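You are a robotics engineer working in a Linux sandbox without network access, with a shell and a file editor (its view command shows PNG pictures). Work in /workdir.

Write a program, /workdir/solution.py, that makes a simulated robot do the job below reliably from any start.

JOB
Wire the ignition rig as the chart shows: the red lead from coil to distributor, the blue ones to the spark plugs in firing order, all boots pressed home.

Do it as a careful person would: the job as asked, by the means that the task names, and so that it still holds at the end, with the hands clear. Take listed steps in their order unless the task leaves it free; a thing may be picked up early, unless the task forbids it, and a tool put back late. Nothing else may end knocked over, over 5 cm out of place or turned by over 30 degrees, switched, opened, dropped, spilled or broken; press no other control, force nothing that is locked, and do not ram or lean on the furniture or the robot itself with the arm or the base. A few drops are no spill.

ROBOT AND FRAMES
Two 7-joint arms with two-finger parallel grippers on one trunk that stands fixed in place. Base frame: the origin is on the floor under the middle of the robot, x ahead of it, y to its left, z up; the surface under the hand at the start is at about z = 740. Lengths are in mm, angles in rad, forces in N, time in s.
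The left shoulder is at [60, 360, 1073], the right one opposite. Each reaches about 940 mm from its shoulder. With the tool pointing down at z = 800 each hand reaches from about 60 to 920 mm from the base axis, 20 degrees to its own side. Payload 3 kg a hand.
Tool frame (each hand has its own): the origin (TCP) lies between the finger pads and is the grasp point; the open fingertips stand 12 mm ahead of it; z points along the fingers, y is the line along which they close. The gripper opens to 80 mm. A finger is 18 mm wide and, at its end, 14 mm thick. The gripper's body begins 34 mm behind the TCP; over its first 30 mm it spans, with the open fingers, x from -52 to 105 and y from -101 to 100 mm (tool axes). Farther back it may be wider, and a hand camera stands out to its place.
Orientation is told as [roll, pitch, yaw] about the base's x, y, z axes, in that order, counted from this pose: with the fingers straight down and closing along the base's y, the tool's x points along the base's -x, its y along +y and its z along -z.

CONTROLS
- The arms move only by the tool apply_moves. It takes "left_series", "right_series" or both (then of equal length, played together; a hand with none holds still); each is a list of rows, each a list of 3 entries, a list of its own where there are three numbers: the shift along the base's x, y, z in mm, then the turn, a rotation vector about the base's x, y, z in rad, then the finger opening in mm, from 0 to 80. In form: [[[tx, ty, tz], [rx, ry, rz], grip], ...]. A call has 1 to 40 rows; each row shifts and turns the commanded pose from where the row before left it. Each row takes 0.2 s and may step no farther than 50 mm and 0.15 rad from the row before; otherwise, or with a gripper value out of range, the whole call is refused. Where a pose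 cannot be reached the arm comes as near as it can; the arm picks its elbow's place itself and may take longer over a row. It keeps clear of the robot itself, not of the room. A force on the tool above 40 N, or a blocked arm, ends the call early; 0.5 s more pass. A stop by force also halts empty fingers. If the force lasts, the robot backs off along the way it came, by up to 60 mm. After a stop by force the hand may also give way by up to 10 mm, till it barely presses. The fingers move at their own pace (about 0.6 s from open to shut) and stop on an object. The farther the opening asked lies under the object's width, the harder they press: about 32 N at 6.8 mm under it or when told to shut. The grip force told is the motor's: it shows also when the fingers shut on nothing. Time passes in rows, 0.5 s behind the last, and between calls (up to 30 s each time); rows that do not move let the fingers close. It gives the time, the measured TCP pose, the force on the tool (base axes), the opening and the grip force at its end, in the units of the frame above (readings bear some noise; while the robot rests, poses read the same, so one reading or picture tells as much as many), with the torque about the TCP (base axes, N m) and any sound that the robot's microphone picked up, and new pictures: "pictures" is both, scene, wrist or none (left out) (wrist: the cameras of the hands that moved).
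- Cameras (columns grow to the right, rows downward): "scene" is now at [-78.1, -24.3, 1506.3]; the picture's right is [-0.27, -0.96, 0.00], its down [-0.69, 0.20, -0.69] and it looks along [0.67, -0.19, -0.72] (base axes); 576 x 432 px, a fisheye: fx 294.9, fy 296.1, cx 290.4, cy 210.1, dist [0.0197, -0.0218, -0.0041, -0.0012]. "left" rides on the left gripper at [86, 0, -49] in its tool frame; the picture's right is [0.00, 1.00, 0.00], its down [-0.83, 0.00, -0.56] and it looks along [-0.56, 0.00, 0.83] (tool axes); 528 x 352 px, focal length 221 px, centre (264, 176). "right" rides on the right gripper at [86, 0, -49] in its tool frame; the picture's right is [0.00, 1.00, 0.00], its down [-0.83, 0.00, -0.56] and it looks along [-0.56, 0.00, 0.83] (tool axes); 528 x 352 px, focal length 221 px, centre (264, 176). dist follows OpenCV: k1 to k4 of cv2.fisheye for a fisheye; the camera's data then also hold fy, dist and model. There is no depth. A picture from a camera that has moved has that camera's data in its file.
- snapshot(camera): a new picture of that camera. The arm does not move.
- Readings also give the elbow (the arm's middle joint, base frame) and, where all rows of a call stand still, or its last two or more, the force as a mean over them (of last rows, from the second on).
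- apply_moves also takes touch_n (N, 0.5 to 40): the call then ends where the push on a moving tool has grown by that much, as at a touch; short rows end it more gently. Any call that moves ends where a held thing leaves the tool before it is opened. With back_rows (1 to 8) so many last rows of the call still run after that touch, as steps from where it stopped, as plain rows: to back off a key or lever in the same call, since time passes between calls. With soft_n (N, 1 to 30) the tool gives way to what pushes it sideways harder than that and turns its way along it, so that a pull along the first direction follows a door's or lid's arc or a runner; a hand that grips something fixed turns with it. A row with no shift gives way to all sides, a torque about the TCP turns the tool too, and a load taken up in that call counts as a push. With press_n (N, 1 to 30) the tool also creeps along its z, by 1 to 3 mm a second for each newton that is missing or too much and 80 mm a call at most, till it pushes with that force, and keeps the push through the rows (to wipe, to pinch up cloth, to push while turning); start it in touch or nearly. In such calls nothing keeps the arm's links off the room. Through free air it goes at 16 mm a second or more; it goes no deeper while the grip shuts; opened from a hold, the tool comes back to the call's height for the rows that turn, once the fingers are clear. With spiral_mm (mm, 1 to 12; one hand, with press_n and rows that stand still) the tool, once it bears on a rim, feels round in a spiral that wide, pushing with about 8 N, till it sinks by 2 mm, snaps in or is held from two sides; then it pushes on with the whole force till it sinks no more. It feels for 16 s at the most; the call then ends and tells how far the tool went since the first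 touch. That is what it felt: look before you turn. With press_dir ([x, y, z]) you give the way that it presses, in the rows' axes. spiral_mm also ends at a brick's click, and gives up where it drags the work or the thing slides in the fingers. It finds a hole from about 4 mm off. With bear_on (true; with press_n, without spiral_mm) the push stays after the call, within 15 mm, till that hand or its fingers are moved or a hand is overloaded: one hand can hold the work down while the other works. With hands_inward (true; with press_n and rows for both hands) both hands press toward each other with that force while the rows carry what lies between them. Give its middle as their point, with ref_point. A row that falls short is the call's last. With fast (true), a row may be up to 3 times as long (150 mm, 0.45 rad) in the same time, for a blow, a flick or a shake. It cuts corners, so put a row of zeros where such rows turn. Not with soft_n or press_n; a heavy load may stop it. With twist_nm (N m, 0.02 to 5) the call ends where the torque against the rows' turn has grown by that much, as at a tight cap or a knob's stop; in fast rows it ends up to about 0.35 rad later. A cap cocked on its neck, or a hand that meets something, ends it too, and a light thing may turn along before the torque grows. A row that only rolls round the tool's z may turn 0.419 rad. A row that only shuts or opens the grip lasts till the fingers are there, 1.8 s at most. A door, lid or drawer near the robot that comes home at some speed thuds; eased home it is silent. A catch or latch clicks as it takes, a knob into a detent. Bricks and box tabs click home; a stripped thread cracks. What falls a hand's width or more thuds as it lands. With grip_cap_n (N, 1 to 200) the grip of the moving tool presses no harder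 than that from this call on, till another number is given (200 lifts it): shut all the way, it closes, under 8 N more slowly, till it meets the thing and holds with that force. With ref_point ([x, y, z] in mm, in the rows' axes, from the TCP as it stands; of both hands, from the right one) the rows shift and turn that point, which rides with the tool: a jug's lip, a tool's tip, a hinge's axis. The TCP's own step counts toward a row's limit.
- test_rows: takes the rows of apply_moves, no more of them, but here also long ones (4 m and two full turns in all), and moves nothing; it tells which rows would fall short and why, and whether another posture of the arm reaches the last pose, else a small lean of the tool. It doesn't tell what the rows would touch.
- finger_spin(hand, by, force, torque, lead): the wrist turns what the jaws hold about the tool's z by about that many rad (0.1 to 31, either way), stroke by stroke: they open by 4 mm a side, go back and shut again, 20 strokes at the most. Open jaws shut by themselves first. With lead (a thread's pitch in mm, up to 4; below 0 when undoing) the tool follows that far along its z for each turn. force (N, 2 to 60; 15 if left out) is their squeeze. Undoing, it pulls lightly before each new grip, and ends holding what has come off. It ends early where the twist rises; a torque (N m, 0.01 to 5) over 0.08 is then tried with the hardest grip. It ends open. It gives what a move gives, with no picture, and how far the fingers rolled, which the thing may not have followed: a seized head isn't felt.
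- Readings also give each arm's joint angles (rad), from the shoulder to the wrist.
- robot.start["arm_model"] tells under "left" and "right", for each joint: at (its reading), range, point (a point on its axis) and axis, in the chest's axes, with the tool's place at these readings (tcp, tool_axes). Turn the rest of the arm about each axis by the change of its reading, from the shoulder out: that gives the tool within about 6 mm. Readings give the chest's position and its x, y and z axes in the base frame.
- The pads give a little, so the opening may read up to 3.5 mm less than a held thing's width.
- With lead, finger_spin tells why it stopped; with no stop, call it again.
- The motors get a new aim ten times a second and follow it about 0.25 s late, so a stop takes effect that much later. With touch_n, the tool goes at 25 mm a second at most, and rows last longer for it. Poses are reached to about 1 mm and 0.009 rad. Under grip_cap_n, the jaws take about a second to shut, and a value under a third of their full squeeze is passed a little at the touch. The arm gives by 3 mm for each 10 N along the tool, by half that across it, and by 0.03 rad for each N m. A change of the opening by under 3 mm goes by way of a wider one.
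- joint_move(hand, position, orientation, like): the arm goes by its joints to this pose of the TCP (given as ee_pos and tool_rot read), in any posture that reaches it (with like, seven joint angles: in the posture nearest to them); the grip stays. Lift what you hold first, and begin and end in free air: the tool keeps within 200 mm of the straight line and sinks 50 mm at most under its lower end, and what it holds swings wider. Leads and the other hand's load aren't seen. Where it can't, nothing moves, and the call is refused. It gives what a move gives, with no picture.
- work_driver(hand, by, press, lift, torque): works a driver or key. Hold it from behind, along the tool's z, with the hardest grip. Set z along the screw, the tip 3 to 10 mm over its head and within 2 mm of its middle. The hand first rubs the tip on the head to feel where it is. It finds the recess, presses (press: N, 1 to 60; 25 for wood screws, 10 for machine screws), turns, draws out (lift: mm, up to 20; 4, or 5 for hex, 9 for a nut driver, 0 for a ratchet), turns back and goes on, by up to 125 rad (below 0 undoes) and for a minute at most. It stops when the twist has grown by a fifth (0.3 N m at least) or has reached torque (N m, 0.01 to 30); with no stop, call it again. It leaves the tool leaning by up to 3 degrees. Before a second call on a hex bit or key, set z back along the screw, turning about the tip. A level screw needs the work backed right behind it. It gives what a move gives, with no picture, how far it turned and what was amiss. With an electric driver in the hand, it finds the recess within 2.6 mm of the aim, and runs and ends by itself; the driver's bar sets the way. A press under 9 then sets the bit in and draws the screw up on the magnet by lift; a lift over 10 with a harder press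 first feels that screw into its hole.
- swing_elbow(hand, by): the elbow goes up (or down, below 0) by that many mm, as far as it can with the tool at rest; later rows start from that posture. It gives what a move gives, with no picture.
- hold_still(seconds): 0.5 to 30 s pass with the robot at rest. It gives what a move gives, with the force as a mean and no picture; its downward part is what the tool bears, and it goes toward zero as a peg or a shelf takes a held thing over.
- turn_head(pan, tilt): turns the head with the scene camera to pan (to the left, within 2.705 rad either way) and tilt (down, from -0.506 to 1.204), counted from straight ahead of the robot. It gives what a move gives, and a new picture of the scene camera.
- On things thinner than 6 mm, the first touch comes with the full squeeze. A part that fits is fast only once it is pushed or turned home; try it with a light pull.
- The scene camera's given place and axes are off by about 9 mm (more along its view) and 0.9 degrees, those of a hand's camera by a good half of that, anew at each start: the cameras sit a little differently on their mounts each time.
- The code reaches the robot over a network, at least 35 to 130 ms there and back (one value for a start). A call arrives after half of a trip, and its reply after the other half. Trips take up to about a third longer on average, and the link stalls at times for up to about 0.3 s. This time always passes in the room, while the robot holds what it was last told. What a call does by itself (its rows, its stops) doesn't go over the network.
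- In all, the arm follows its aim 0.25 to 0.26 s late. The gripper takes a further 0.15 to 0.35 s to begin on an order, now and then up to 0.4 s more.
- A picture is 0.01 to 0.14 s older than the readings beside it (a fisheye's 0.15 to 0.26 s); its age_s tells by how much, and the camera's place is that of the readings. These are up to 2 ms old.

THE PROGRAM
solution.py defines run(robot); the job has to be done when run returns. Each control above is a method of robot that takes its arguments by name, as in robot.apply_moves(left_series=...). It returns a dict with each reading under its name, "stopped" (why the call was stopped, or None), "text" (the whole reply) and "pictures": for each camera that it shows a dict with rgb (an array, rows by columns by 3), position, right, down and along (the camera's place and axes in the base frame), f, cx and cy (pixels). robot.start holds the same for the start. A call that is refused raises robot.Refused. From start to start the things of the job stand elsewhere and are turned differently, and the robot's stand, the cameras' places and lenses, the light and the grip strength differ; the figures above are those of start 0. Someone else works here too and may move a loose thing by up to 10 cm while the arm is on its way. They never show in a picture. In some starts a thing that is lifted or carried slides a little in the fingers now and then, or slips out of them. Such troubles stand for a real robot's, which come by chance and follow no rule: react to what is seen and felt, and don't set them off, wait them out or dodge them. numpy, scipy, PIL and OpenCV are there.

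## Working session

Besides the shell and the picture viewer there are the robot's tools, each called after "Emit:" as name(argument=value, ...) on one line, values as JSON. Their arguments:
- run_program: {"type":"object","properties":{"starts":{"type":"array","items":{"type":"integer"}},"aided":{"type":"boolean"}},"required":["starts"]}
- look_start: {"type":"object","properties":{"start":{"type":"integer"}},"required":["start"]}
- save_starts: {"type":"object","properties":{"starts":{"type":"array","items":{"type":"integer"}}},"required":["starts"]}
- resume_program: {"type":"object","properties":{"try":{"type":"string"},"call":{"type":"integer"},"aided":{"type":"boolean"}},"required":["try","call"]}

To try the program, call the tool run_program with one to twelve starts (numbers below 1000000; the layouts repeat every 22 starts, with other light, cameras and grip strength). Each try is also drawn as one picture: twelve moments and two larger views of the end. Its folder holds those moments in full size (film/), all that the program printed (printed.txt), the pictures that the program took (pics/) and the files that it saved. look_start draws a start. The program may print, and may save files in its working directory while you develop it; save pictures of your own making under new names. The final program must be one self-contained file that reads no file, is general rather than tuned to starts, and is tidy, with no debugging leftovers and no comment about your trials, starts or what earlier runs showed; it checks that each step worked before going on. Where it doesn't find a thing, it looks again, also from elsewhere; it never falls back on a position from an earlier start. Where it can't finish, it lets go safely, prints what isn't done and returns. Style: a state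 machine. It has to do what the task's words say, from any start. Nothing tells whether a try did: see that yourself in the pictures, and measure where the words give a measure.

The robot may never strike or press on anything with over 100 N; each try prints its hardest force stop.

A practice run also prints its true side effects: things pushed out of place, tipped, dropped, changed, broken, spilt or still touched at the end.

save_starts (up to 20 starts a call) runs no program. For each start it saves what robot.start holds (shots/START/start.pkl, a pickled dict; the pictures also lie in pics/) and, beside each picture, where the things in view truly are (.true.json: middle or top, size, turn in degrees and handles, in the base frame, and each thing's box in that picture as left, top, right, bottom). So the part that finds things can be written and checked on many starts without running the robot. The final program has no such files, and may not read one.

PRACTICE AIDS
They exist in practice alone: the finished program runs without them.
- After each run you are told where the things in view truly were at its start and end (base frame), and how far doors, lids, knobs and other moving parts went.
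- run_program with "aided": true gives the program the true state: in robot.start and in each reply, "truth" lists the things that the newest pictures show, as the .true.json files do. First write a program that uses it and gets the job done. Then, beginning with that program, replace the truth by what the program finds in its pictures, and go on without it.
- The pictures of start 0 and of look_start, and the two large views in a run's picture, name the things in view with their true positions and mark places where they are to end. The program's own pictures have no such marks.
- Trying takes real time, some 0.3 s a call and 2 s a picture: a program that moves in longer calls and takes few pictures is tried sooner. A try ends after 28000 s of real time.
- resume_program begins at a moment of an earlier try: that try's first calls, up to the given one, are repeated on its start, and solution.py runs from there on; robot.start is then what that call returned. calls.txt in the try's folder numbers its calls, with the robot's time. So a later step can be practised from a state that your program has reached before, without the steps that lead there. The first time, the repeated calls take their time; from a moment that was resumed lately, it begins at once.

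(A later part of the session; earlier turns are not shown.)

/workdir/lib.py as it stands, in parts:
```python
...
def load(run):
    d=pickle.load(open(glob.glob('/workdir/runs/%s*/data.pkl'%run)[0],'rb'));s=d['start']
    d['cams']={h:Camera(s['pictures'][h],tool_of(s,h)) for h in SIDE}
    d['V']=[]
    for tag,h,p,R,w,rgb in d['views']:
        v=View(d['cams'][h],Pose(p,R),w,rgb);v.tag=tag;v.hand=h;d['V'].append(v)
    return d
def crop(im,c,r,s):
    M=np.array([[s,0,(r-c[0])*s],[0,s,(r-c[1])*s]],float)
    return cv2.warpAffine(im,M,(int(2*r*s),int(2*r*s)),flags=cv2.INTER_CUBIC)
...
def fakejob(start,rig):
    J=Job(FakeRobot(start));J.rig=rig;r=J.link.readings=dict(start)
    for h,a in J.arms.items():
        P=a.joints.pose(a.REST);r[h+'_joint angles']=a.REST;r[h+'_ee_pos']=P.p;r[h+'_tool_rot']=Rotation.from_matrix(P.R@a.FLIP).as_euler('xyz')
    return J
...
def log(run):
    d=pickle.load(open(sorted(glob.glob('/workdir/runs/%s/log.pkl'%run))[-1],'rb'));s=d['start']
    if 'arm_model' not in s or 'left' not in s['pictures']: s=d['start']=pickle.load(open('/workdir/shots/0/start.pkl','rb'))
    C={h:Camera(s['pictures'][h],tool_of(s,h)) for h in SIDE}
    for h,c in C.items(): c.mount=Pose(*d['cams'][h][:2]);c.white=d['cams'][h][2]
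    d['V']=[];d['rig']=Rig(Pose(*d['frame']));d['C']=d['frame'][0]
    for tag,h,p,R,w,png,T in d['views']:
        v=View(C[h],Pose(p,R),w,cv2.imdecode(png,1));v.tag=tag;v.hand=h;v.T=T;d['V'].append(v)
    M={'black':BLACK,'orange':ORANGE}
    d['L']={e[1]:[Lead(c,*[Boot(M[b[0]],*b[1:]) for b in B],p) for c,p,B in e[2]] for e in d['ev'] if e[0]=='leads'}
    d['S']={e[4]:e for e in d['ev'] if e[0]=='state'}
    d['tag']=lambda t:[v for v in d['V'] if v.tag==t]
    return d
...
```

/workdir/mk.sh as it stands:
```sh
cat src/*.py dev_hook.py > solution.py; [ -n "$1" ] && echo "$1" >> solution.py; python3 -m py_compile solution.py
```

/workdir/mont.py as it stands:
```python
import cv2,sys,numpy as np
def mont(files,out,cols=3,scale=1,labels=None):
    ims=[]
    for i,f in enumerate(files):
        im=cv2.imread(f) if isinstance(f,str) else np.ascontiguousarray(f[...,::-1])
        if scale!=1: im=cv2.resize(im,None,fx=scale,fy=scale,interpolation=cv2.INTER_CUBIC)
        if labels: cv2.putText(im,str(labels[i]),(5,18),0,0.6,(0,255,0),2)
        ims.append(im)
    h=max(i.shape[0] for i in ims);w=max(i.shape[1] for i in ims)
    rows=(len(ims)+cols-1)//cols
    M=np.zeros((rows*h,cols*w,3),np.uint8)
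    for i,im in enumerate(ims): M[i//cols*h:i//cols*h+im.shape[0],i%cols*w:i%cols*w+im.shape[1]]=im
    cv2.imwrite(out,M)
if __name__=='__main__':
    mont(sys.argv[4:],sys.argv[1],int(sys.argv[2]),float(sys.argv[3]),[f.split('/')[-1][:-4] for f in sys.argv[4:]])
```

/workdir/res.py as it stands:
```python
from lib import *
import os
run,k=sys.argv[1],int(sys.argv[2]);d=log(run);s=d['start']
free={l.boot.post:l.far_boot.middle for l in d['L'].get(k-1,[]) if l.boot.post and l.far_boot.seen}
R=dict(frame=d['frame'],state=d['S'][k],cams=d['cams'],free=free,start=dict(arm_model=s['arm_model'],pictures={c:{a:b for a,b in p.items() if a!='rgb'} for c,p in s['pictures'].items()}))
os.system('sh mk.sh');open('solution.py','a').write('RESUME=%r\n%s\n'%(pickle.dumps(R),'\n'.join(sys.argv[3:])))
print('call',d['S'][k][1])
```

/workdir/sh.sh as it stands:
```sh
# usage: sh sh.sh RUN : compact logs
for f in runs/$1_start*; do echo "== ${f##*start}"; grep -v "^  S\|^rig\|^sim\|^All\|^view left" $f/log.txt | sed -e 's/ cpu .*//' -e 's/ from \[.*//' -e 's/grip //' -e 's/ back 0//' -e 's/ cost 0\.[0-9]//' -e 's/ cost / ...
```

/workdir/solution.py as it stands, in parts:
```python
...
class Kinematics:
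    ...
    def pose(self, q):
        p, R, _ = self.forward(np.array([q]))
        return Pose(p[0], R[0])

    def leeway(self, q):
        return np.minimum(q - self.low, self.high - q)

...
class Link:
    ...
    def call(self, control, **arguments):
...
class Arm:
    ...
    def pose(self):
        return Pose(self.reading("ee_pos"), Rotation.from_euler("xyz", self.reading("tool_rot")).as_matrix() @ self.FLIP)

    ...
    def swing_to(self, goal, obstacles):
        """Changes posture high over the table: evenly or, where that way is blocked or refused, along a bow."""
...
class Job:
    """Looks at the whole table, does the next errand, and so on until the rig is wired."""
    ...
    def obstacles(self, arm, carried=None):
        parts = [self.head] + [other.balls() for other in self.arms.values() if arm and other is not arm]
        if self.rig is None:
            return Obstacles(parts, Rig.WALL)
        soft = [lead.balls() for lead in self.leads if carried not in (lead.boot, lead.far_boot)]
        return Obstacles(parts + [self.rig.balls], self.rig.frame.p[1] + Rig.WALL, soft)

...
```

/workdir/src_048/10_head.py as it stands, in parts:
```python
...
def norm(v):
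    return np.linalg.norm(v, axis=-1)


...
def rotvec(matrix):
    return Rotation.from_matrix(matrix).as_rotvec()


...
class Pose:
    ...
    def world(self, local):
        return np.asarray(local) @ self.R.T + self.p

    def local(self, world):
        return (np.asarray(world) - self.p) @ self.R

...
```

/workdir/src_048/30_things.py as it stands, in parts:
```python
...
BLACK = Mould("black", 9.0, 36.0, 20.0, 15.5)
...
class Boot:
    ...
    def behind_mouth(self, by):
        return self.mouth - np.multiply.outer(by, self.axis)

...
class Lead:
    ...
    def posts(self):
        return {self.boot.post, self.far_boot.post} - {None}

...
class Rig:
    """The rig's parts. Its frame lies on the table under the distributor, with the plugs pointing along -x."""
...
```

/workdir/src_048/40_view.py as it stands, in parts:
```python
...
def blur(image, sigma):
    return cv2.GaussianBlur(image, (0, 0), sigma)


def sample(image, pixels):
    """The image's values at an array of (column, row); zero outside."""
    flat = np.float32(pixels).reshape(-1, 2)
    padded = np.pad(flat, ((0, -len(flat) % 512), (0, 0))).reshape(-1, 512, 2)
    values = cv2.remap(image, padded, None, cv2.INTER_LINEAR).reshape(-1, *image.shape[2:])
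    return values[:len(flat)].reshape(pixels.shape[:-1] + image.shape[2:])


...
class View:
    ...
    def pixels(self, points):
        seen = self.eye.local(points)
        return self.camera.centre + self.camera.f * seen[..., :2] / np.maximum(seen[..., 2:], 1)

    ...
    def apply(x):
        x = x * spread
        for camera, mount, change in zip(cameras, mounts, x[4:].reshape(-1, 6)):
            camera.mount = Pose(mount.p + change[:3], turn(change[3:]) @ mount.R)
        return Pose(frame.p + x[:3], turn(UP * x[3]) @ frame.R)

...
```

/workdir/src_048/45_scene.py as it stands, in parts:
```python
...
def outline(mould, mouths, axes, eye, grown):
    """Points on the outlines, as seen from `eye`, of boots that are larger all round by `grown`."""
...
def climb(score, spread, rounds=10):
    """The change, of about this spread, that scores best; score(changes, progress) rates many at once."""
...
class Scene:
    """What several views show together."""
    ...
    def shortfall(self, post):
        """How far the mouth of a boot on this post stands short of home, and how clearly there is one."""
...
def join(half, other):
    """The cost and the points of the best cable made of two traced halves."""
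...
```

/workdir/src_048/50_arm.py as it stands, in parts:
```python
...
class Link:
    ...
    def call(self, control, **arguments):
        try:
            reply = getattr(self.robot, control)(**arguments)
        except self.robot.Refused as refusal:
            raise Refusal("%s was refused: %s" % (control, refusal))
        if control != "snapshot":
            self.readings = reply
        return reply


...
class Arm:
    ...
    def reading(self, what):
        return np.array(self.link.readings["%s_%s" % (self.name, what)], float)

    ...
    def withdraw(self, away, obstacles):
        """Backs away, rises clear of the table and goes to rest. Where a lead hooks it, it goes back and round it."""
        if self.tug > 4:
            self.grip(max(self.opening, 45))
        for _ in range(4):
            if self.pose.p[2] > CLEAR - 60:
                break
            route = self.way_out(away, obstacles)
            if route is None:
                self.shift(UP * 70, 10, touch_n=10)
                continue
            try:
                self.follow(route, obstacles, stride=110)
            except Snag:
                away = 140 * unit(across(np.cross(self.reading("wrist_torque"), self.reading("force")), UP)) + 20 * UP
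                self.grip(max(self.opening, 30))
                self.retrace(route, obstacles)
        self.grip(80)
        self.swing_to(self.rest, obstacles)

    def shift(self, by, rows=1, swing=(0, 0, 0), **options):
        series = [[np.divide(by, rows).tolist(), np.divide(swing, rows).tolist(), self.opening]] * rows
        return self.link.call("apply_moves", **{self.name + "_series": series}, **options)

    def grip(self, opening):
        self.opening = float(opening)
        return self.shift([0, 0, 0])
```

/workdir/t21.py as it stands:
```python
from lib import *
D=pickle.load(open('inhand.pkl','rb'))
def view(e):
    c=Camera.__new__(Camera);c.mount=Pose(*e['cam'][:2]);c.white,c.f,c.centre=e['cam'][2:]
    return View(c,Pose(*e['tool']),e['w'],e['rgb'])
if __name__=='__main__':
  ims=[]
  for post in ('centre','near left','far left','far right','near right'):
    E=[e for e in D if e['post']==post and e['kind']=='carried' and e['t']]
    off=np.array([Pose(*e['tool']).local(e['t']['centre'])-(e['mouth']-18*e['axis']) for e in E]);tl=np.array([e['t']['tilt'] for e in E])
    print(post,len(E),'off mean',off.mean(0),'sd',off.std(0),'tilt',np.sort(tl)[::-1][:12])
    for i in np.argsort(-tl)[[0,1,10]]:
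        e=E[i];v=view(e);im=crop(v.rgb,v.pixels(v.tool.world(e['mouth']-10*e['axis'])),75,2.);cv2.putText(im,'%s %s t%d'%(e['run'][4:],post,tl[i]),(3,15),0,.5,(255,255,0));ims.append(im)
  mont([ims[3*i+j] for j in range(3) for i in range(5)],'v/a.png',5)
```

View /workdir/v/a.png

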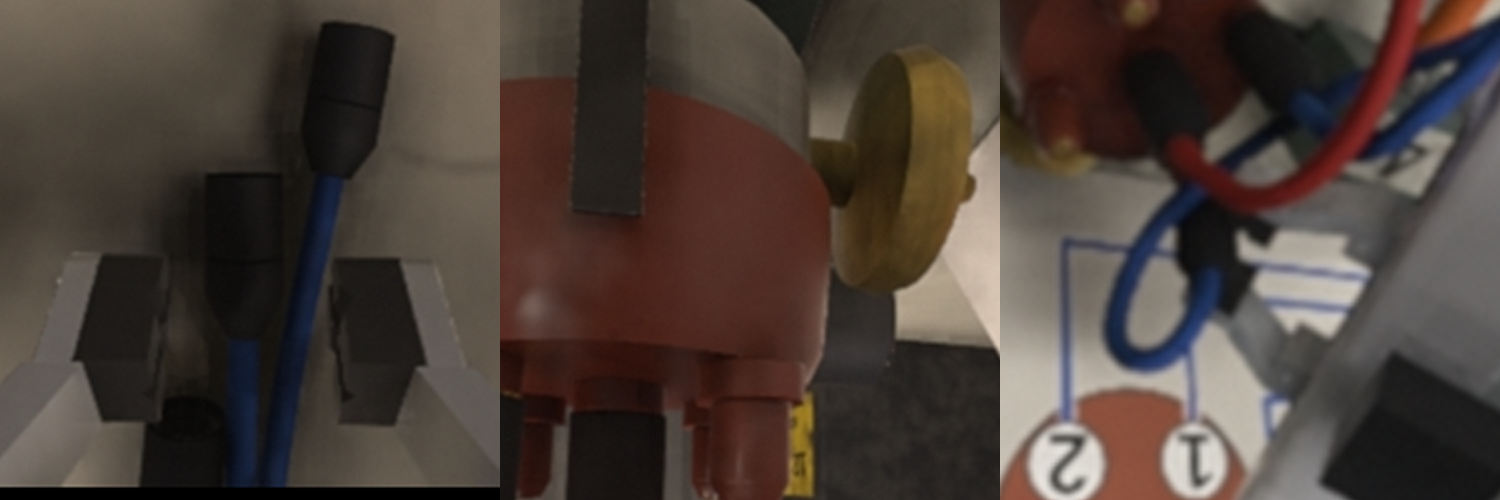

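```bash
cd /workdir && cat > st.py <<'E'
import glob,re,sys,numpy as np
from collections import defaultdict
rows=defaultdict(list)
for f in sorted(sum((glob.glob('runs/%s_start*/log.txt'%r) for r in sys.argv[1:]),[])):
    for blk in re.split(r'\n(?=E\d)',open(f).read())[1:]:
        m=re.match(r'E(\d+) (seat (?:near|far) \w+|seat centre|draw by cable|draw) .*cost (\S+) from \[(.*?)\]',blk)
        if not m or '130' in f and int(m[1])>15: continue
        body=blk.split('\n  S')[0]
        s='t'*bool(re.search(r'row \d .*changed',body))+'p'*body.count('spiral')+'F'*('seat: ' in body)+'G'*('grasp: ' in body)+'C'*('carry: ' in body)+'R'*('release: ' in body)
        rows[m[2]].append((float(m[3]),s,eval(m[4]),f.split('/')[1][1:].replace('_start',':')))
for k,R in rows.items():
    P=np.array([r[2] for r in R])
    print(k,len(R),'pos',np.percentile(P[:,0],[10,50,90]),np.percentile(P[:,1],[10,50,90]))
    print('   clean',[r[0] for r in sorted(R) if not r[1] and r[0]>2],'+%d low'%sum(1 for r in R if not r[1] and r[0]<=2))
    print('   trouble',' '.join('%.1f%s(%s)'%(r[0],r[1],r[3]) for r in sorted(R) if r[1]))
E
python st.py 024 025 029 048
```

```text
seat centre 50 pos [-201.2 -182.  -160.6] [-298.  -284.5 -279.9]
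   clean [] +48 low
   trouble 0.0C(24:57) 0.0pppF(29:91)
seat near left 59 pos [-228.6 -215.   -85. ] [ 89.   95.  149.6]
   clean [2.3, 2.7, 3.9, 3.9, 4.6, 6.1, 8.5] +22 low
   trouble 0.0p(25:67) 0.0p(25:87) 0.4p(29:98) 0.9p(24:48) 1.7p(25:81) 1.8C(25:81) 2.4p(29:104) 3.2p(29:89) 3.6p(48:127) 3.8tp(24:59) 4.0tG(24:53) 4.4t(48:119) 5.3p(48:130) 5.7t(29:103) 5.7tC(48:116) 5.8tC(48:116) 6.1t(24:47) 6.1t(29:91) 6.3t(48:110) 7.4tG(24:53) 7.5t(24:53) 8.3t(25:86) 8.9p(25:73) 10.3p(29:101) 10.4tpppF(24:53) 12.5G(25:79) 13.2tC(25:79) 14.8tG(25:79) 15.5G(25:79) 17.0tG(25:79)
seat far left 51 pos [-263. -250. -212.] [-8.  6. 17.]
   clean [2.2, 2.3, 3.4, 3.9, 4.8, 5.4, 8.7, 11.2, 15.6] +29 low
   trouble 0.3p(24:54) 0.5C(29:104) 0.7p(48:122) 5.3t(29:91) 5.6t(25:75) 5.9t(25:66) 6.5tpp(29:101) 7.3t(48:131) 8.0t(48:119) 8.0tpppF(48:130) 9.2t(24:47) 14.6tG(25:81) 16.9tG(25:81)
seat far right 48 pos [-275.  -270.  -253.4] [-48.6 -44.5 -40. ]
   clean [2.1, 2.5, 2.6, 2.6, 2.7, 3.1, 3.1, 4.4, 5.6, 6.3, 7.1, 7.2, 9.3, 10.9, 11.0, 11.3, 13.4] +30 low
   trouble 4.4pppF(48:110)
seat near right 49 pos [-266.  -261.  -244.6] [45.8 48.  59.2]
   clean [2.1, 2.1, 2.2, 2.8, 3.3, 3.4, 3.5, 4.0, 4.2, 4.5, 4.5, 5.5, 5.7, 5.9, 6.2, 7.0, 7.3, 7.4, 8.5, 9.2, 9.3, 9.4, 9.7, 10.7, 10.7, 11.1, 12.2, 12.3, 12.4, 13.1, 13.4, 13.8, 14.1, 15.2, 15.8] +11 low
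   trouble 3.7C(24:64) 7.7C(29:90) 7.8pppF(24:57)
draw by cable 24 pos [-272.4 -239.5 -117.7] [ 34.8 142.5 196.7]
   clean [2.2, 2.3, 2.3, 2.4, 2.4, 2.4, 2.8, 2.8, 3.0, 3.2, 3.4, 3.5, 3.7, 4.3, 4.8, 4.8] +1 low
   trouble 2.1tG(25:81) 2.2tC(24:53) 3.2C(25:79) 4.8tG(25:79) 4.9tG(25:79) 6.0tC(25:79) 8.2t(25:81)
draw 1 pos [-217. -217. -217.] [40. 40. 40.]
   clean [] +1 low
   trouble 
```

```bash
cd /workdir && export OMP_NUM_THREADS=1; cat > t22.py <<'E'
from t21 import *
def in_fingers(view, guess, G=0.5, SAT=0.35):
    shade = np.log(blur(np.float32(view.rgb).max(2), 0.6) + 8)
    tool, eye = view.tool, view.camera.mount.p
    def changed(x):
        axes = Rotation.from_rotvec(x[:, 3:]).apply(guess.axis)
        return guess.behind_mouth(BLACK.hold) + x[:, :3] + BLACK.hold * axes, axes
    def score(x, progress):
        grown = np.interp(progress, (0, 0.7), (2.5, G))
        inner, outer = (sample(shade, view.pixels(tool.world(outline(BLACK, *changed(x), eye, way * grown)))) for way in (-1, 1))
        return np.tanh((outer - inner) / SAT).mean(1) - 0.004 * norm(x[:, :3])
    R=[]
    for t in (-.3,0,.3):
        s=np.array([0,0,0,0,t,0]);x,q=climb(lambda x,p:score(x+s,p), [2.5, 0.5, 2.5, 0.02, 0.15, 0.02], 14);R.append((q,x+s))
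    q,x=max(R,key=lambda r:r[0])
    m,a=changed(x[None]);return Boot(BLACK,m[0],a[0]),q,x
if __name__=='__main__':
  ims=[];out=[]
  for post in ('centre','near left','far left','far right','near right'):
    E=[e for e in D if e['post']==post and e['kind']=='carried' and e['t']];r=[]
    for e in E:
        v=view(e);g=Boot(BLACK,e['mouth'],e['axis']);b,q,x=in_fingers(v,g)
        err=b.middle-v.tool.local(e['t']['centre']);tl=np.degrees(np.arccos(abs((v.tool.R@b.axis)[2])))
        r.append([*err,tl-e['t']['tilt'],q,np.degrees(x[4])]);out.append((abs(tl-e['t']['tilt'])+2*norm(err),v,b,e,tl,q))
    r=np.array(r);print(post,'median',np.median(r,0),'sd',r.std(0),'max',np.abs(r).max(0))
  for _,v,b,e,tl,q in sorted(out,key=lambda o:-o[0])[:7]+sorted(out,key=lambda o:-o[3]['t']['tilt'])[:3]:
    c=v.pixels(v.tool.world(e['mouth']-15*e['axis']));im=crop(np.uint8(255*(v.rgb/255)**.6),c,75,2.)
    for p in v.pixels(v.tool.world(outline(BLACK,b.mouth[None],b.axis[None],v.camera.mount.p,0)))[0]: cv2.circle(im,tuple(np.int32((p-c+75)*2*16).tolist()),16,(0,255,0),-1,cv2.LINE_AA,4)
    cv2.putText(im,'%s t%d fit %.0f q%.2f'%(e['post'],e['t']['tilt'],tl,q),(3,15),0,.5,(255,255,0));ims.append(im)
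  mont(ims,'v/a.png',5)
E
time python t22.py
```

```text
centre median [ 1.15 -0.1  -0.3   6.11  0.74 -6.68] sd [1.56 0.4  1.34 3.7  0.04 8.18] max [ 5.21  0.94  3.68 15.96  0.84 17.08]
near left median [ 1.14  0.02 -1.65  3.61  0.75 -4.61] sd [ 1.58  0.54  1.43  3.84  0.05 10.45] max [ 4.81  1.43  4.96 14.6   0.83 36.69]
far left median [ 0.69 -0.08 -0.54  4.35  0.63 -3.91] sd [ 2.47  0.52  1.93 13.93  0.09 19.35] max [ 9.74  1.57  6.61 52.66  0.8  53.63]
far right median [ 0.35 -0.02  0.31  5.25  0.7  -6.14] sd [1.21 0.42 1.25 3.54 0.04 7.21] max [ 5.2   0.94  3.78 16.43  0.77 17.62]
near right median [ 0.65 -0.21 -0.79  6.82  0.66 -5.16] sd [ 3.91  0.52  1.98 11.23  0.04 15.81] max [12.3   1.13  5.49 43.72  0.73 49.47]
real	0m15.975s
user	0m15.246s
sys	0m0.520s
```

View /workdir/v/a.png

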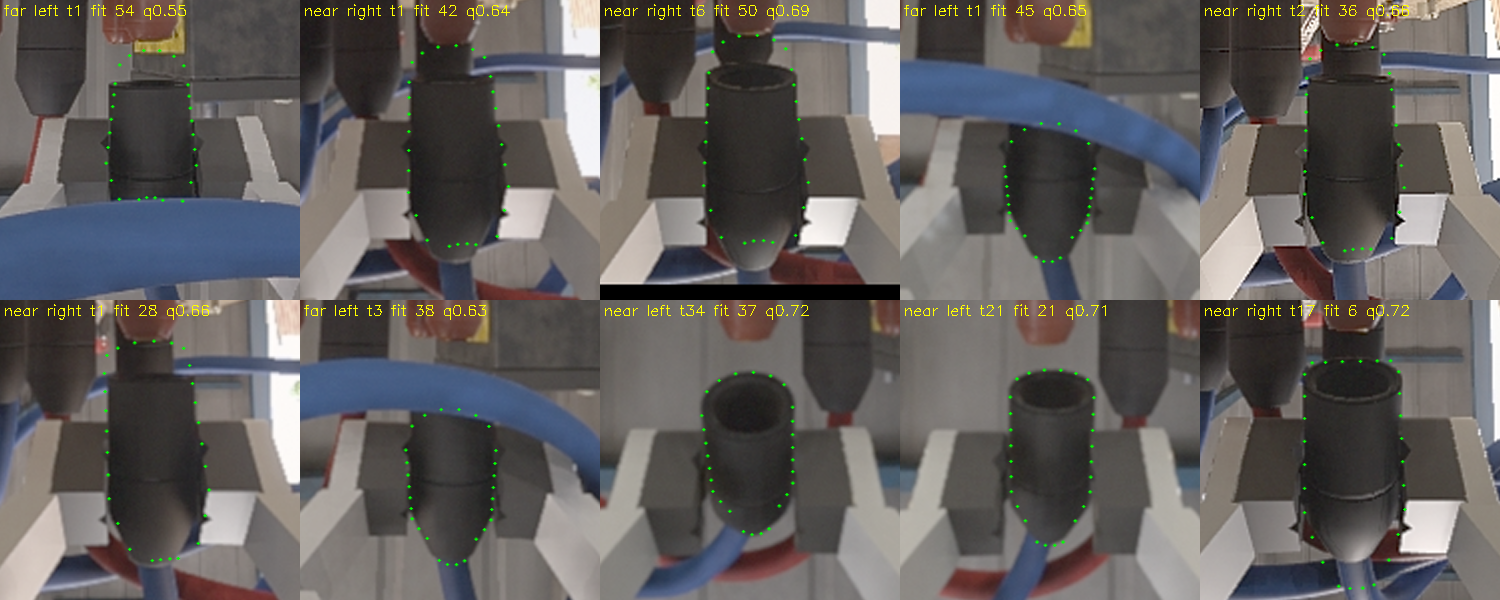

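```bash
cd /workdir && export OMP_NUM_THREADS=1; cat > t23.py <<'E'
from lib import *
for f in sorted(glob.glob('runs/029_start*/log.pkl')+glob.glob('runs/048_start*/log.pkl')):
    run=f.split('/')[1];d=log(run);R={n:[] for n in d['rig'].posts}
    for k,S in d['S'].items():
        sc=Scene(d['tag']('survey%d'%k))
        for n in S[2]: R[n].append(sc.shortfall(d['rig'].posts[n])[0])
        for v in sc.views: v.__dict__.pop('maps',None)
    print(run[-3:],' '.join('%.1f/%.1f'%(np.median(R[n]),np.max(R[n])) for n in ['plug 1','plug 2','plug 3','plug 4','coil']),'| towers max %.1f'%max(max(R[n],default=0) for n in Rig.TOWERS),'yaw %.2f'%np.degrees(rotvec(d['rig'].frame.R)[2]),'x %.1f'%((d['C'][0]-7+25)%50-25))
E
python t23.py
```

```text
Still running in the background as job /tmp/bash_jobs.1000/980faeb08438 (pid 10880).
```

```bash
cd /workdir && for s in 110 127 116; do echo == $s; grep -v "^  S\|^view left" runs/048_start$s/log.txt | grep -B1 "^ \|^[a-z]*:" | grep -v "^--" | sed 's/the left tool went since the first touch//;s/the right tool went since the first touch//;s/, .stopped in row 5.*//;s/heard=None//;s/ cpu.*//' | cut -c1-130; done
```

```text
== 110
E4 aside  left grip -0.05 back 103 cost 9.2 from [-107, 52, 14] to [-208, 337, 19]
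     #241 apply_moves  stopped=stopped in row 1 (left hand): the force on the tool passed its limit a
carry: the fingers stand 0.1 mm apart, not 7
E5 aside  left grip -0.05 back 103 cost 9.2 from [-109, 52, 14] to [-209, 337, 19]
     #285 apply_moves  stopped=stopped in row 1 (left hand): the force on the tool passed its limit a
grasp: the fingers stand 10.4 mm apart, not 7
E10 seat plug 2 left grip 0.35 back 0 cost 0.0 from [-107, 324, 17] to [-90, 229, 53]
     #543 joint_move  stopped=stopped (left hand): the held thing left the tool; the commanded pose 
carry: stopped (left hand): the held thing left the tool; the commanded pose is now the measured one
E17 seat near left left grip 0.72 back 0 cost 6.3 from [-240, 90, 19] to [-22, 30, 149]
     #945 apply_moves  stopped=stopped in row 8 (left hand): the force on the tool changed by as much
E19 seat far right right grip 0.72 back 0 cost 4.4 from [-246, -40, 17] to [22, -30, 149]
     #1059 spiral [': [0.2, 3.8, -14.1]'
     #1062 spiral [': [0.1, -1.0, -5.8]'
     #1065 spiral [': [1.2, 5.8, -12.9]'
seat: the boot does not go home on the far right
E20 draw by cable  left grip -0.05 back 58 cost 4.8 from [-244, 18, 28] to [-268, 34, 23]
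     #1114 force left [2.2, 2.3, 6.7] [-240, 18, 31]
     #1115 force left [-1.2, 1.0, 7.1] [-241, 18, 32]
== 127
E6 aside  right grip -0.05 back 34 cost 2.9 from [-63, -186, 14] to [-76, -236, 19]
     #450 apply_moves  stopped=stopped in row 8 (right hand): the force on the tool passed its limit 
E13 seat near left left grip 0.72 back 0 cost 3.6 from [-221, 94, 17] to [-22, 30, 149]
     #863 spiral [': [-0.1, -0.1, -5.0]'
== 116
E8 seat plug 2 left grip 0.35 back 0 cost 0.0 from [-109, 238, 16] to [-90, 229, 53]
     #472 joint_move heard=thud stopped=stopped (left hand): the held thing left the tool; the commanded pose 
carry: stopped (left hand): the held thing left the tool; the commanded pose is now the measured one
E13 seat near left left grip 0.72 back 0 cost 5.7 from [-214, 98, 18] to [-22, 30, 149]
     #748 apply_moves  stopped=stopped in row 8 (left hand): the force on the tool changed by as much
     #754 refused [1.38, 0.08, -0.99, 2.52, -1.99, -0.35, -1.42] [1.8, -0.28, -1.33, 2.66, -1.4, 0.14, -1.79] [417.  67. 949.]
     #756 refused [1.78, 0.12, -1.27, 2.36, -2.42, -0.28, -0.52] [1.25, -0.09, -0.57, 2.48, -0.32, 0.55, -2.14] [454.  47. 979.]
     #757 refused [1.78, 0.12, -1.27, 2.36, -2.42, -0.28, -0.52] [1.64, -0.22, -1.08, 2.66, -0.91, 0.24, -2.01] [429.  60. 959.]
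     #759 refused [1.83, 0.39, -1.37, 2.23, -2.32, -0.51, -0.35] [1.49, -0.16, -0.86, 2.59, -0.56, 0.39, -2.11] [442.  54. 969.]
     #761 refused [1.5, 0.31, -0.91, 2.03, -2.85, -0.57, 0.33] [1.25, -0.09, -0.57, 2.48, -0.32, 0.55, -2.14] [454.  47. 979.]
carry: joint_move was refused: it found no way there; nothing moved
E14 seat near left left grip 0.72 back 0 cost 5.8 from [-213, 99, 19] to [-22, 30, 149]
     #810 apply_moves  stopped=stopped in row 8 (left hand): the force on the tool changed by as much
     #816 refused [1.83, 0.16, -1.38, 2.4, -2.18, -0.33, -0.82] [1.43, -0.15, -0.84, 2.6, -1.19, 0.27, -1.59] [443.  54. 969.]
     #818 refused [2.02, 0.59, -1.58, 2.27, -2.1, -0.5, -0.36] [0.98, -0.02, -0.29, 2.37, -0.39, 0.62, -1.79] [482.  39. 988.]
     #819 refused [2.02, 0.59, -1.58, 2.27, -2.1, -0.5, -0.36] [1.3, -0.12, -0.63, 2.54, -0.82, 0.43, -1.74] [455.  47. 979.]
     #821 refused [1.77, 0.45, -1.17, 2.0, -2.86, -0.57, 0.55] [1.17, -0.06, -0.46, 2.42, -0.58, 0.61, -1.79] [467.  40. 990.]
carry: joint_move was refused: it found no way there; nothing moved
E15 seat near left left grip 0.72 back 0 cost 4.6 from [-212, 99, 19] to [-22, 30, 149]
     #871 force left [1.6, 0.2, 8.9] [-212, 100, 22]
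     #872 force left [-0.9, 0.7, 5.7] [-212, 100, 21]
     #877 refused [0.52, -0.03, -0.11, 2.76, -1.05, -0.28, -2.28] [0.59, -0.11, 0.08, 2.59, 0.12, 0.45, -2.89] [432.  60. 959.]
E17 seat far right right grip 0.72 back 0 cost 2.1 from [-257, -44, 17] to [22, -30, 149]
     #1038 force right [1.0, -1.2, 6.1] [-257, -43, 18]
     #1039 force right [0.6, -2.0, 7.5] [-257, -43, 17]
```

```bash
cd /workdir && export OMP_NUM_THREADS=1; cat > t24.py <<'E'
from lib import *
import re
d=pickle.load(open('shots/0/start.pkl','rb'));J=fakejob(d,None);K=J.arms['left'].joints
print(K.low,K.high);print(K.points.round(),K.axes.round(2),K.at)
for f in sorted(glob.glob('runs/02[3-9]_start*/log.txt')+glob.glob('runs/048_start*/log.txt')):
    E='';seen=set()
    for l in open(f):
        if l[0]=='E': E=l[:26]
        m=re.search(r'refused (\[.*?\]) (\[.*?\]) (\[.*?\])',l)
        if m and E not in seen: seen.add(E);print(f.split('/')[1][1:].replace('_start',':'),E,m[1].replace(' ',''),m[2].replace(' ',''),m[3])
E
python t24.py; cat /tmp/bash_jobs.1000/980faeb08438/stdout
```

```text
[-2.86 -1.73 -2.86  0.1  -2.86 -0.58 -3.65] [2.86 1.73 2.86 3.04 2.86 3.12 2.08]
[[  60.  360. 1073.]
 [  60.  360. 1073.]
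 [ 160.  312. 1369.]
 [ 227.  274. 1340.]
 [ 572.   86. 1325.]
 [ 572.   86. 1325.]
 [ 649.   43. 1218.]] [[ 0.    0.   -1.  ]
 [ 0.44  0.9   0.  ]
 [-0.32  0.15 -0.94]
 [ 0.48  0.88 -0.02]
 [-0.85  0.47  0.25]
 [ 0.48  0.88  0.  ]
 [-0.   -0.    1.  ]] [ 0.45  0.36  0.05  1.46 -0.02  1.32  0.51]
23:6 E12 seat near left left gr [-0.63,0.95,1.01,2.42,-2.46,0.3,-1.84] [0.09,0.27,0.35,2.5,-1.87,-0.18,-1.94] [378.  60. 856.]
24:46 E9 seat near left left gri [1.38,0.09,-0.98,2.51,-2.0,-0.36,-1.42] [1.71,-0.25,-1.15,2.65,-0.96,0.27,-1.99] [429.  59. 959.]
24:53 E15 seat near left left gr [-0.96,0.41,1.49,2.56,-0.56,0.37,-3.07] [-0.77,0.55,1.04,2.49,-1.82,-0.15,-2.44] [429.  68. 907.]
25:76 E7 uncross +1  right grip  [0.56,0.42,-0.63,2.46,-2.38,-0.38,-0.92] [1.14,-0.2,-1.39,2.92,-1.45,0.08,-2.16] [ 390. -325.  855.]
25:81 E3 aside  left grip 0.35 b [0.47,0.34,-0.26,2.83,0.02,-0.37,-2.9] [0.18,-0.33,0.0,2.86,-0.05,0.48,-2.89] [432. 291. 937.]
25:81 E12 seat near left left gr [-0.44,0.41,0.87,2.52,-1.98,-0.02,-1.94] [1.32,0.11,-0.97,2.62,-1.77,-0.41,-2.01] [368.  89. 907.]
25:81 E13 seat near left left gr [-0.13,0.36,0.61,2.39,-2.35,-0.15,-1.5] [0.7,0.1,-0.33,2.54,-1.99,-0.38,-1.84] [372.  87. 907.]
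29:103 E15 seat near left left gr [-1.13,0.64,1.37,2.71,-1.78,0.04,-2.44] [-0.83,-0.18,1.38,2.85,-0.52,-0.47,-2.44] [420.  63. 953.]
29:104 E9 seat plug 3 left grip 0 [-1.06,0.1,0.59,2.56,-0.07,0.44,-3.54] [0.67,-0.34,-1.15,2.53,-0.41,0.74,-3.34] [471. 558. 969.]
29:90 E7 seat plug 4 left grip 0 [1.06,-0.85,-0.97,2.75,-0.79,0.98,-3.0] [1.01,-1.3,-1.26,2.93,-1.4,0.82,-2.81] [ 426.  309. 1003.]
29:94 E12 seat near left left gr [-0.07,0.3,0.53,2.49,-1.99,-0.12,-1.8] [1.77,0.08,-1.4,2.78,-1.26,-0.42,-2.34] [378.  81. 918.]
29:98 E7 uncross +1  right grip  [0.56,0.42,-0.63,2.46,-2.39,-0.37,-0.91] [1.16,-0.2,-1.42,2.92,-1.45,0.08,-2.16] [ 390. -325.  855.]
29:99 E15 seat near left left gr [-0.2,0.02,0.57,2.83,-0.51,-0.46,-2.78] [0.63,-0.1,-0.06,2.69,0.26,0.13,-3.21] [475. 107. 959.]
48:116 E13 seat near left left gr [1.38,0.08,-0.99,2.52,-1.99,-0.35,-1.42] [1.8,-0.28,-1.33,2.66,-1.4,0.14,-1.79] [417.  67. 949.]
48:116 E14 seat near left left gr [1.83,0.16,-1.38,2.4,-2.18,-0.33,-0.82] [1.43,-0.15,-0.84,2.6,-1.19,0.27,-1.59] [443.  54. 969.]
48:116 E15 seat near left left gr [0.52,-0.03,-0.11,2.76,-1.05,-0.28,-2.28] [0.59,-0.11,0.08,2.59,0.12,0.45,-2.89] [432.  60. 959.]
```

```bash
cd /workdir && export OMP_NUM_THREADS=1; cat > t23.py <<'E'
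from lib import *
run=sys.argv[1].split('/')[1];d=log(run);R={n:[] for n in d['rig'].posts}
for k,S in list(d['S'].items())[-5:]:
    sc=Scene(d['tag']('survey%d'%k))
    for n in S[2]: R[n].append(sc.shortfall(d['rig'].posts[n])[0])
print(run[-3:],' '.join('%.1f/%.1f'%(np.median(R[n]),np.max(R[n])) for n in ['plug 1','plug 2','plug 3','plug 4','coil']),'| tow %.1f'%max(max(R[n],default=0) for n in Rig.TOWERS),'yaw %.2f'%np.degrees(rotvec(d['rig'].frame.R)[2]),'x %.1f'%((d['C'][0]-7+25)%50-25))
E
(for f in runs/029_start*/log.pkl runs/048_start*/log.pkl; do python t23.py $f; done > sf.txt 2>&1 &) ; cat src/*.py > solution.py; cat >> solution.py <<'E'

def run(robot):
    import pickle
    np.set_printoptions(precision=2,suppress=True,linewidth=200)
    J=Job(robot);a=J.arms['left'];out=[];rnd=np.random.default_rng(int(robot.start['left_ee_pos'][0]*10)+int(robot.start['pictures']['left']['rgb'].sum()))
    for b in J.arms.values(): b.swing_to(b.rest,J.obstacles(b))
    def go(q,like=True):
        P=a.joints.pose(q);q0=a.q;txt=''
        try: J.link.call('joint_move',hand='left',position=P.p.tolist(),orientation=Rotation.from_matrix(P.R@a.FLIP).as_euler('xyz').tolist(),**({'like':list(q)} if like else {}))
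        except Refusal as e: txt=str(e)
        out.append((q0,np.array(q),a.q,txt,like));return not txt
    A=np.array([[1.38,0.08,-0.99,2.52,-1.99,-0.35,-1.42],[1.8,-0.28,-1.33,2.66,-1.4,0.14,-1.79],[1.43,-0.15,-0.84,2.6,-1.19,0.27,-1.59],[1.25,-0.09,-0.57,2.48,-0.32,0.55,-2.14],[0.98,-0.02,-0.29,2.37,-0.39,0.62,-1.79],[0.59,-0.11,0.08,2.59,0.12,0.45,-2.89]])
    for q in list(A[::-1])+list(A): go(q)
    for i in range(150):
        q=A[abs(i%10-5)]+rnd.normal(size=7)*[.2,.25,.2,.1,.25,.25,.25]
        if a.joints.leeway(q).min()>.1 and a.joints.pose(q).p[2]>880 and a.joints.pose(q).p[0]>330: go(q)
    pickle.dump(out,open('ik.pkl','wb'));print(sum(bool(o[3]) for o in out),len(out),{o[3] for o in out})
E
```

```text
(no output)
```

Emit:
run_program(starts=[8], aided=true)

```text
start 8: the program ran to its end; ended at 229 s after 113 calls; force stops 0; side effects: none; picture: runs/050_start8/film.png
truly, at the start (base frame, mm): blue ignition lead middle [608.0, 83.0, 744.0]; black tower boot middle [738.0, 126.0, 749.0], turned -58.0 degrees; orange plug boot middle [697.0, 178.0, 748.0], turned -58.0 degrees; blue ignition lead middle [420.0, -117.0, 744.0]; black tower boot middle [557.0, -143.0, 749.0], turned -87.0 degrees; orange plug boot middle [539.0, -54.0, 753.0], turned -76.0 degrees; blue ignition lead middle [520.0, -63.0, 746.0]; black tower boot middle [634.0, -136.0, 749.0], turned -110.0 degrees; orange plug boot middle [649.0, -81.0, 748.0], turned -111.0 degrees; blue ignition lead middle [529.0, -207.0, 744.0]; black tower boot middle [650.0, -270.0, 749.0], turned -104.0 degrees; orange plug boot middle [659.0, -204.0, 748.0], turned -104.0 degrees; red ignition lead middle [630.0, -393.0, 744.0]; black tower boot middle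 [728.0, -484.0, 749.0], turned -119.0 degrees; black tower boot middle [759.0, -426.0, 749.0], turned -119.0 degrees; ear defenders middle [950.0, 330.0, 781.0], turned -65.0 degrees
truly, at the end (base frame, mm): blue ignition lead middle [608.0, 83.0, 744.0]; black tower boot middle [738.0, 126.0, 749.0], turned -58.0 degrees; orange plug boot middle [697.0, 178.0, 748.0], turned -58.0 degrees; blue ignition lead middle [420.0, -117.0, 744.0]; black tower boot middle [557.0, -143.0, 749.0], turned -87.0 degrees; orange plug boot middle [539.0, -54.0, 753.0], turned -76.0 degrees; blue ignition lead middle [520.0, -63.0, 746.0]; black tower boot middle [634.0, -136.0, 749.0], turned -110.0 degrees; orange plug boot middle [649.0, -81.0, 748.0], turned -111.0 degrees; blue ignition lead middle [529.0, -207.0, 744.0]; black tower boot middle [650.0, -270.0, 749.0], turned -104.0 degrees; orange plug boot middle [659.0, -204.0, 748.0], turned -104.0 degrees; red ignition lead middle [630.0, -393.0, 744.0]; black tower boot middle [728.0, -484.0, 749.0], turned -119.0 degrees; black tower boot middle [759.0, -426.0, 749.0], turned -119.0 degrees
0 109 {''}
```

```bash
cd /workdir && export OMP_NUM_THREADS=1; cat sf.txt; python - <<'E'
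from lib import *
O=pickle.load(open(glob.glob('runs/050*/ik.pkl')[0],'rb'))
for i,o in enumerate(O):
    if i<12 or o[3] and i<70: print(i,'REF' if o[3] else 'ok ',o[0] if o[3] else '',o[1],'' if o[3] else (o[2]-o[1]))
E
```

```text
101 -0.6/-0.5 -0.5/-0.4 -0.3/-0.3 -0.2/-0.1 -0.3/-0.1 | tow 2.2 yaw 0.09 x -0.0
103 -0.5/-0.4 -0.4/0.1 -0.4/-0.2 -0.3/0.1 0.0/0.2 | tow 3.0 yaw 0.17 x -0.1
104 0.1/0.2 -0.3/-0.1 -0.3/-0.0 0.1/0.2 -0.3/0.1 | tow 2.2 yaw -0.03 x -0.2
106 -0.6/-0.1 -0.5/-0.2 -0.5/-0.2 -0.4/-0.0 -0.0/0.1 | tow 2.6 yaw -0.02 x -0.1
107 -0.9/-0.9 -0.8/-0.5 -0.6/-0.5 -0.8/-0.7 0.1/0.2 | tow 3.3 yaw -0.02 x 0.1
t89 -0.6/-0.2 -0.4/-0.0 -0.7/-0.3 -0.5/-0.1 0.2/0.3 | tow 4.2 yaw 0.25 x -0.0
t90 -0.1/0.0 -0.2/-0.0 -0.0/0.1 -0.4/-0.2 0.1/0.2 | tow 2.1 yaw 0.03 x -0.1
t91 -0.5/0.0 -0.4/-0.1 -0.0/0.0 0.1/0.2 0.3/0.6 | tow 4.2 yaw 0.03 x -0.1
t94 0.2/0.4 -0.0/0.1 0.2/0.5 0.2/0.4 -0.6/-0.3 | tow 2.8 yaw -0.02 x -0.2
t96 0.0/0.3 -0.2/-0.1 -0.1/-0.0 0.3/0.3 -0.4/0.3 | tow 2.4 yaw -0.04 x 0.2
t98 0.0/0.4 -0.0/0.2 -0.1/0.2 -0.1/0.3 0.3/0.5 | tow 3.2 yaw -0.09 x -0.2
t99 -0.4/0.1 -0.4/-0.4 -0.4/-0.4 -0.5/-0.2 0.0/0.3 | tow 4.4 yaw 0.13 x -0.0
110 0.3/0.5 0.3/0.4 0.3/0.4 0.3/0.3 0.3/0.4 | tow 2.4 yaw 0.06 x 0.1
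114 -1.0/-0.5 -0.8/-0.6 -0.5/-0.3 -0.7/-0.3 -0.8/-0.0 | tow 2.8 yaw 0.19 x 0.1
115 -0.6/-0.3 -0.3/-0.2 -0.2/-0.1 -0.2/-0.0 -0.2/-0.0 | tow 1.8 yaw -0.04 x -0.4
116 -0.3/0.2 -0.3/-0.0 -0.2/0.1 0.0/0.1 -0.2/0.1 | tow 2.3 yaw 0.03 x -0.1
117 -1.0/-0.7 -0.9/-0.3 -0.7/-0.3 -0.9/0.1 0.2/1.1 | tow 4.0 yaw 0.38 x -0.2
118 -0.4/0.0 -0.3/0.0 -0.2/0.1 0.1/0.2 -0.1/0.4 | tow 3.0 yaw 0.06 x -0.2
119 -0.0/0.3 -0.1/0.2 -0.1/0.1 0.2/0.5 0.3/0.4 | tow 2.8 yaw 0.12 x 0.0
122 -0.9/-0.7 -1.1/-1.0 -0.9/-0.8 -0.5/-0.5 0.3/0.6 | tow 2.8 yaw 0.12 x -0.1
124 -0.6/-0.2 -0.8/-0.6 -0.6/-0.5 -0.6/-0.3 -0.5/-0.2 | tow 2.7 yaw 0.04 x -0.2
127 0.0/0.4 -0.3/0.1 -0.1/0.1 0.2/0.5 -0.3/-0.2 | tow 4.8 yaw -0.05 x -0.2
130 1.8/2.2 1.0/1.1 1.6/2.1 1.1/2.4 -0.6/-0.4 | tow 1.4 yaw -0.22 x 0.1
131 -0.4/-0.2 -0.5/-0.3 -0.2/-0.1 -0.2/0.0 0.6/0.7 | tow 3.2 yaw 0.03 x -0.2
0 ok   [ 0.59 -0.11  0.08  2.59  0.12  0.45 -2.89] [-0.02  0.    0.02 -0.   -0.    0.01  0.  ]
1 ok   [ 0.98 -0.02 -0.29  2.37 -0.39  0.62 -1.79] [-0.29  0.    0.29 -0.    0.01  0.01 -0.01]
2 ok   [ 1.25 -0.09 -0.57  2.48 -0.32  0.55 -2.14] [-0.05  0.    0.04  0.    0.01 -0.   -0.01]
3 ok   [ 1.43 -0.15 -0.84  2.6  -1.19  0.27 -1.59] [-0.07  0.01  0.06  0.    0.01 -0.01 -0.01]
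4 ok   [ 1.8  -0.28 -1.33  2.66 -1.4   0.14 -1.79] [-0.05  0.04  0.04  0.    0.03 -0.04 -0.02]
5 ok   [ 1.38  0.08 -0.99  2.52 -1.99 -0.35 -1.42] [-0.07 -0.01  0.07  0.   -0.    0.01 -0.  ]
6 ok   [ 1.38  0.08 -0.99  2.52 -1.99 -0.35 -1.42] [-0.07 -0.01  0.07  0.   -0.01  0.01  0.  ]
7 ok   [ 1.8  -0.28 -1.33  2.66 -1.4   0.14 -1.79] [-0.04  0.04  0.04  0.    0.05 -0.03 -0.02]
8 ok   [ 1.43 -0.15 -0.84  2.6  -1.19  0.27 -1.59] [-0.06  0.01  0.06  0.    0.02 -0.02 -0.01]
9 ok   [ 1.25 -0.09 -0.57  2.48 -0.32  0.55 -2.14] [-0.    0.    0.   -0.   -0.    0.01 -0.  ]
10 ok   [ 0.98 -0.02 -0.29  2.37 -0.39  0.62 -1.79] [ 0.24 -0.   -0.24 -0.   -0.01  0.    0.01]
11 ok   [ 0.59 -0.11  0.08  2.59  0.12  0.45 -2.89] [ 0.01  0.   -0.01  0.    0.    0.   -0.  ]
```

```bash
cd /workdir && export OMP_NUM_THREADS=1; cat > pre8.txt <<'E'
Job.run=lambda J:None
def PRE(J):
    a=J.arms['left'];a.opening=0;o=[]
    def go(q,like=True):
        P=a.joints.pose(q)
        try: J.link.robot.joint_move(hand='left',position=P.p.tolist(),orientation=Rotation.from_matrix(P.R@a.FLIP).as_euler('xyz').tolist(),**({'like':list(q)} if like else {}));return 1
        except J.link.robot.Refused as e: return 0
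    q0=a.q;q1=np.array([1.8,-0.28,-1.33,2.66,-1.4,0.14,-1.79])
    def trial(q,**k):
        r=go(q,**k)
        return (r,go(q0)) if r else r
    o.append([trial(q0+s*(q1-q0)) for s in (1,.75,.5,.25,.1)])
    o.append([trial(q0+np.eye(7)[j]*(q1-q0)*.3) for j in range(7)])
    a.grip(40);o.append(trial(q1));a.grip(18);o.append(trial(q1));a.grip(80);o.append(trial(q1))
    print(str(o).replace(' ',''))
E
python res.py 048_start116 12 "$(cat pre8.txt)"
```

```text
call 716
```

Emit:
resume_program(try="048_start116", call=753)

```text
start 116: the program ran to its end; ended at 1267 s after 31 calls; force stops 0; side effects: none; picture: runs/051_start116/film.png
truly, at the start (base frame, mm): blue ignition lead middle [382.0, 252.0, 744.0]; black tower boot middle [516.0, 281.0, 749.0], turned -64.0 degrees; orange plug boot middle [480.0, 338.0, 748.0], turned -64.0 degrees; blue ignition lead middle [337.0, 132.0, 744.0]; black tower boot middle [472.0, 108.0, 749.0], turned -86.0 degrees; orange plug boot middle [461.0, 173.0, 748.0], turned -86.0 degrees; blue ignition lead middle [345.0, 37.0, 744.0]; black tower boot middle [468.0, -21.0, 749.0], turned -102.0 degrees; orange plug boot middle [475.0, 45.0, 748.0], turned -102.0 degrees; blue ignition lead middle [413.0, -191.0, 750.0]; black tower boot middle [534.0, -124.0, 751.0], turned -49.0 degrees; orange plug boot middle [476.0, -76.0, 748.0], turned -44.0 degrees; red ignition lead middle [441.0, -206.0, 746.0]; black tower boot middle [532.0, -306.0, 749.0], turned -124.0 degrees; black tower boot middle [571.0, -243.0, 749.0], turned -120.0 degrees; car battery middle [810.0, -450.0, 835.0], turned -96.0 degrees
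truly, at the end (base frame, mm): blue ignition lead middle [383.0, 63.0, 756.0]; black tower boot middle [350.0, -105.0, 749.0], turned -174.0 degrees; orange plug boot middle [560.0, 77.0, 785.0], turned -90.0 degrees; blue ignition lead middle [401.0, 196.0, 765.0]; black tower boot middle [443.0, 50.0, 752.0], turned -144.0 degrees; orange plug boot middle [560.0, 215.0, 785.0], turned -90.0 degrees; blue ignition lead middle [393.0, 106.0, 760.0]; black tower boot middle [402.0, -55.0, 749.0], turned -161.0 degrees; orange plug boot middle [560.0, 123.0, 785.0], turned -90.0 degrees; blue ignition lead middle [384.0, 154.0, 755.0]; black tower boot middle [352.0, -15.0, 749.0], turned -175.0 degrees; orange plug boot middle [560.0, 169.0, 785.0], turned -90.0 degrees; red ignition lead middle [499.0, -99.0, 867.0]; black tower boot middle [607.0, -60.0, 860.0], turned -179.0 degrees; black tower boot middle [567.0, -180.0, 785.0], turned -91.0 degrees; wiring chart middle [784.0, 52.0, 873.0], turned -86.0 degrees
[[0,0,(1,1),(1,1),(1,1)],[(1,1),(1,1),(1,1),(1,1),(1,1),(1,1),(1,1)],(1,1),(1,1),(1,1)]
sim 1264 real 44 cpu 1 setbacks 0 errands 12
```

```bash
cd /workdir && export OMP_NUM_THREADS=1; grep -h -A1 "seat near left" runs/0{24,25,29,48}_start*/log.txt | grep spiral | sed 's/.*touch: //;s/.,.*//' | tr '\n' ' '; grep -h -A1 "seat near left" runs/0{24,25,29,48}_start*/log.txt | grep -o "touch: [^]]*" | cut -c8- | tr '\n' ' '; cat > pre9.txt <<'E'
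Job.run=lambda J:None
def PRE(J):
    a=J.arms['left'];a.opening=0;o=[]
    def rep(n):
        r=J.link.call('snapshot',camera='left');P=a.pose
        cv2.imwrite('h%d.png'%n,r['pictures']['left']['rgb'][...,::-1])
        t=min((t for t in r['truth'] if 'boot' in t['name']),key=lambda t:norm(np.array(t['centre'])-P.p))
        print(P.p,t['centre'],P.local(t['centre']),t['tilt'],a.width,a.reading('force'),a.reading('wrist_torque').tolist(),J.link.readings.get('heard'))
    rep(0)
    r=a.shift([0,0,0],5,press_n=22,press_dir=[0,0,-1],spiral_mm=5);rep(1)
    r=a.shift([0,0,0],8,press_n=22,press_dir=[0,0,-1]);rep(2)
    r=a.shift([0,0,0],8,press_n=30,press_dir=[0,0,-1]);rep(3)
E
python res.py 048_start127 12 "$(cat pre9.txt)"
```

```text
[0. [-0. [-0. [-0. [-0. [-0. [-0. [-0. [-0. [0.1, -0.2, -3.4 [-0.3, 0.4, -8.1 [-0.4, 0.1, -2.6 [-0.5, 0.1, -2.2 [-0.9, 1.1, -9.5 [-0.6, 0.1, -1.8 [-0.6, -0.1, -2.8 [-0.1, -0.1, -5.0 [-0.1, 0.0, -5.1 call 818
```

Emit:
resume_program(try="048_start127", call=862, aided=true)

```text
start 127: the program ran to its end; ended at 1325 s after 7 calls; force stops 1, the hardest at 40 N; side effects: ig lead2 a is still touched; ig lead2 is still touched; picture: runs/052_start127/film.png
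truly, at the start (base frame, mm): blue ignition lead middle [425.0, 229.0, 744.0]; black tower boot middle [551.0, 177.0, 749.0], turned -99.0 degrees; orange plug boot middle [554.0, 243.0, 748.0], turned -99.0 degrees; blue ignition lead middle [464.0, 58.0, 744.0]; black tower boot middle [599.0, 41.0, 749.0], turned -83.0 degrees; orange plug boot middle [585.0, 106.0, 748.0], turned -83.0 degrees; blue ignition lead middle [431.0, -44.0, 744.0]; black tower boot middle [562.0, -83.0, 749.0], turned -93.0 degrees; orange plug boot middle [559.0, -17.0, 748.0], turned -93.0 degrees; blue ignition lead middle [581.0, -211.0, 745.0]; black tower boot middle [595.0, -77.0, 750.0], turned 161.0 degrees; orange plug boot middle [637.0, -96.0, 749.0], turned 169.0 degrees; red ignition lead middle [634.0, -391.0, 744.0]; black tower boot middle [693.0, -277.0, 749.0], turned -13.0 degrees; black tower boot middle [660.0, -261.0, 749.0], turned -24.0 degrees
truly, at the end (base frame, mm): blue ignition lead middle [480.0, 12.0, 757.0]; black tower boot middle [439.0, -157.0, 749.0], turned -177.0 degrees; orange plug boot middle [660.0, 27.0, 785.0], turned -90.0 degrees; blue ignition lead middle [481.0, 60.0, 762.0]; black tower boot middle [445.0, -107.0, 759.0], turned -174.0 degrees; orange plug boot middle [660.0, 73.0, 785.0], turned -90.0 degrees; blue ignition lead middle [585.0, 19.0, 844.0]; black tower boot middle [685.0, -87.0, 860.0], turned -6.0 degrees; orange plug boot middle [660.0, 165.0, 785.0], turned -89.0 degrees; blue ignition lead middle [483.0, 104.0, 755.0]; black tower boot middle [445.0, -65.0, 749.0], turned -177.0 degrees; orange plug boot middle [660.0, 119.0, 785.0], turned -90.0 degrees; red ignition lead middle [600.0, -148.0, 866.0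]; black tower boot middle [707.0, -110.0, 860.0], turned 179.0 degrees; black tower boot middle [667.0, -230.0, 785.0], turned -90.0 degrees; wiring chart middle [905.0, 104.0, 873.0], turned -91.0 degrees
[684.8 -80.7 861.9] [685.0, -87.0, 860.0] [-2.4  0.3  6.1] 2 18.0 [-8.1  1.5 27.9] [-0.03, 0.09, -0.
sim 1325 real 13 cpu 1 setbacks 0 errands 12
```

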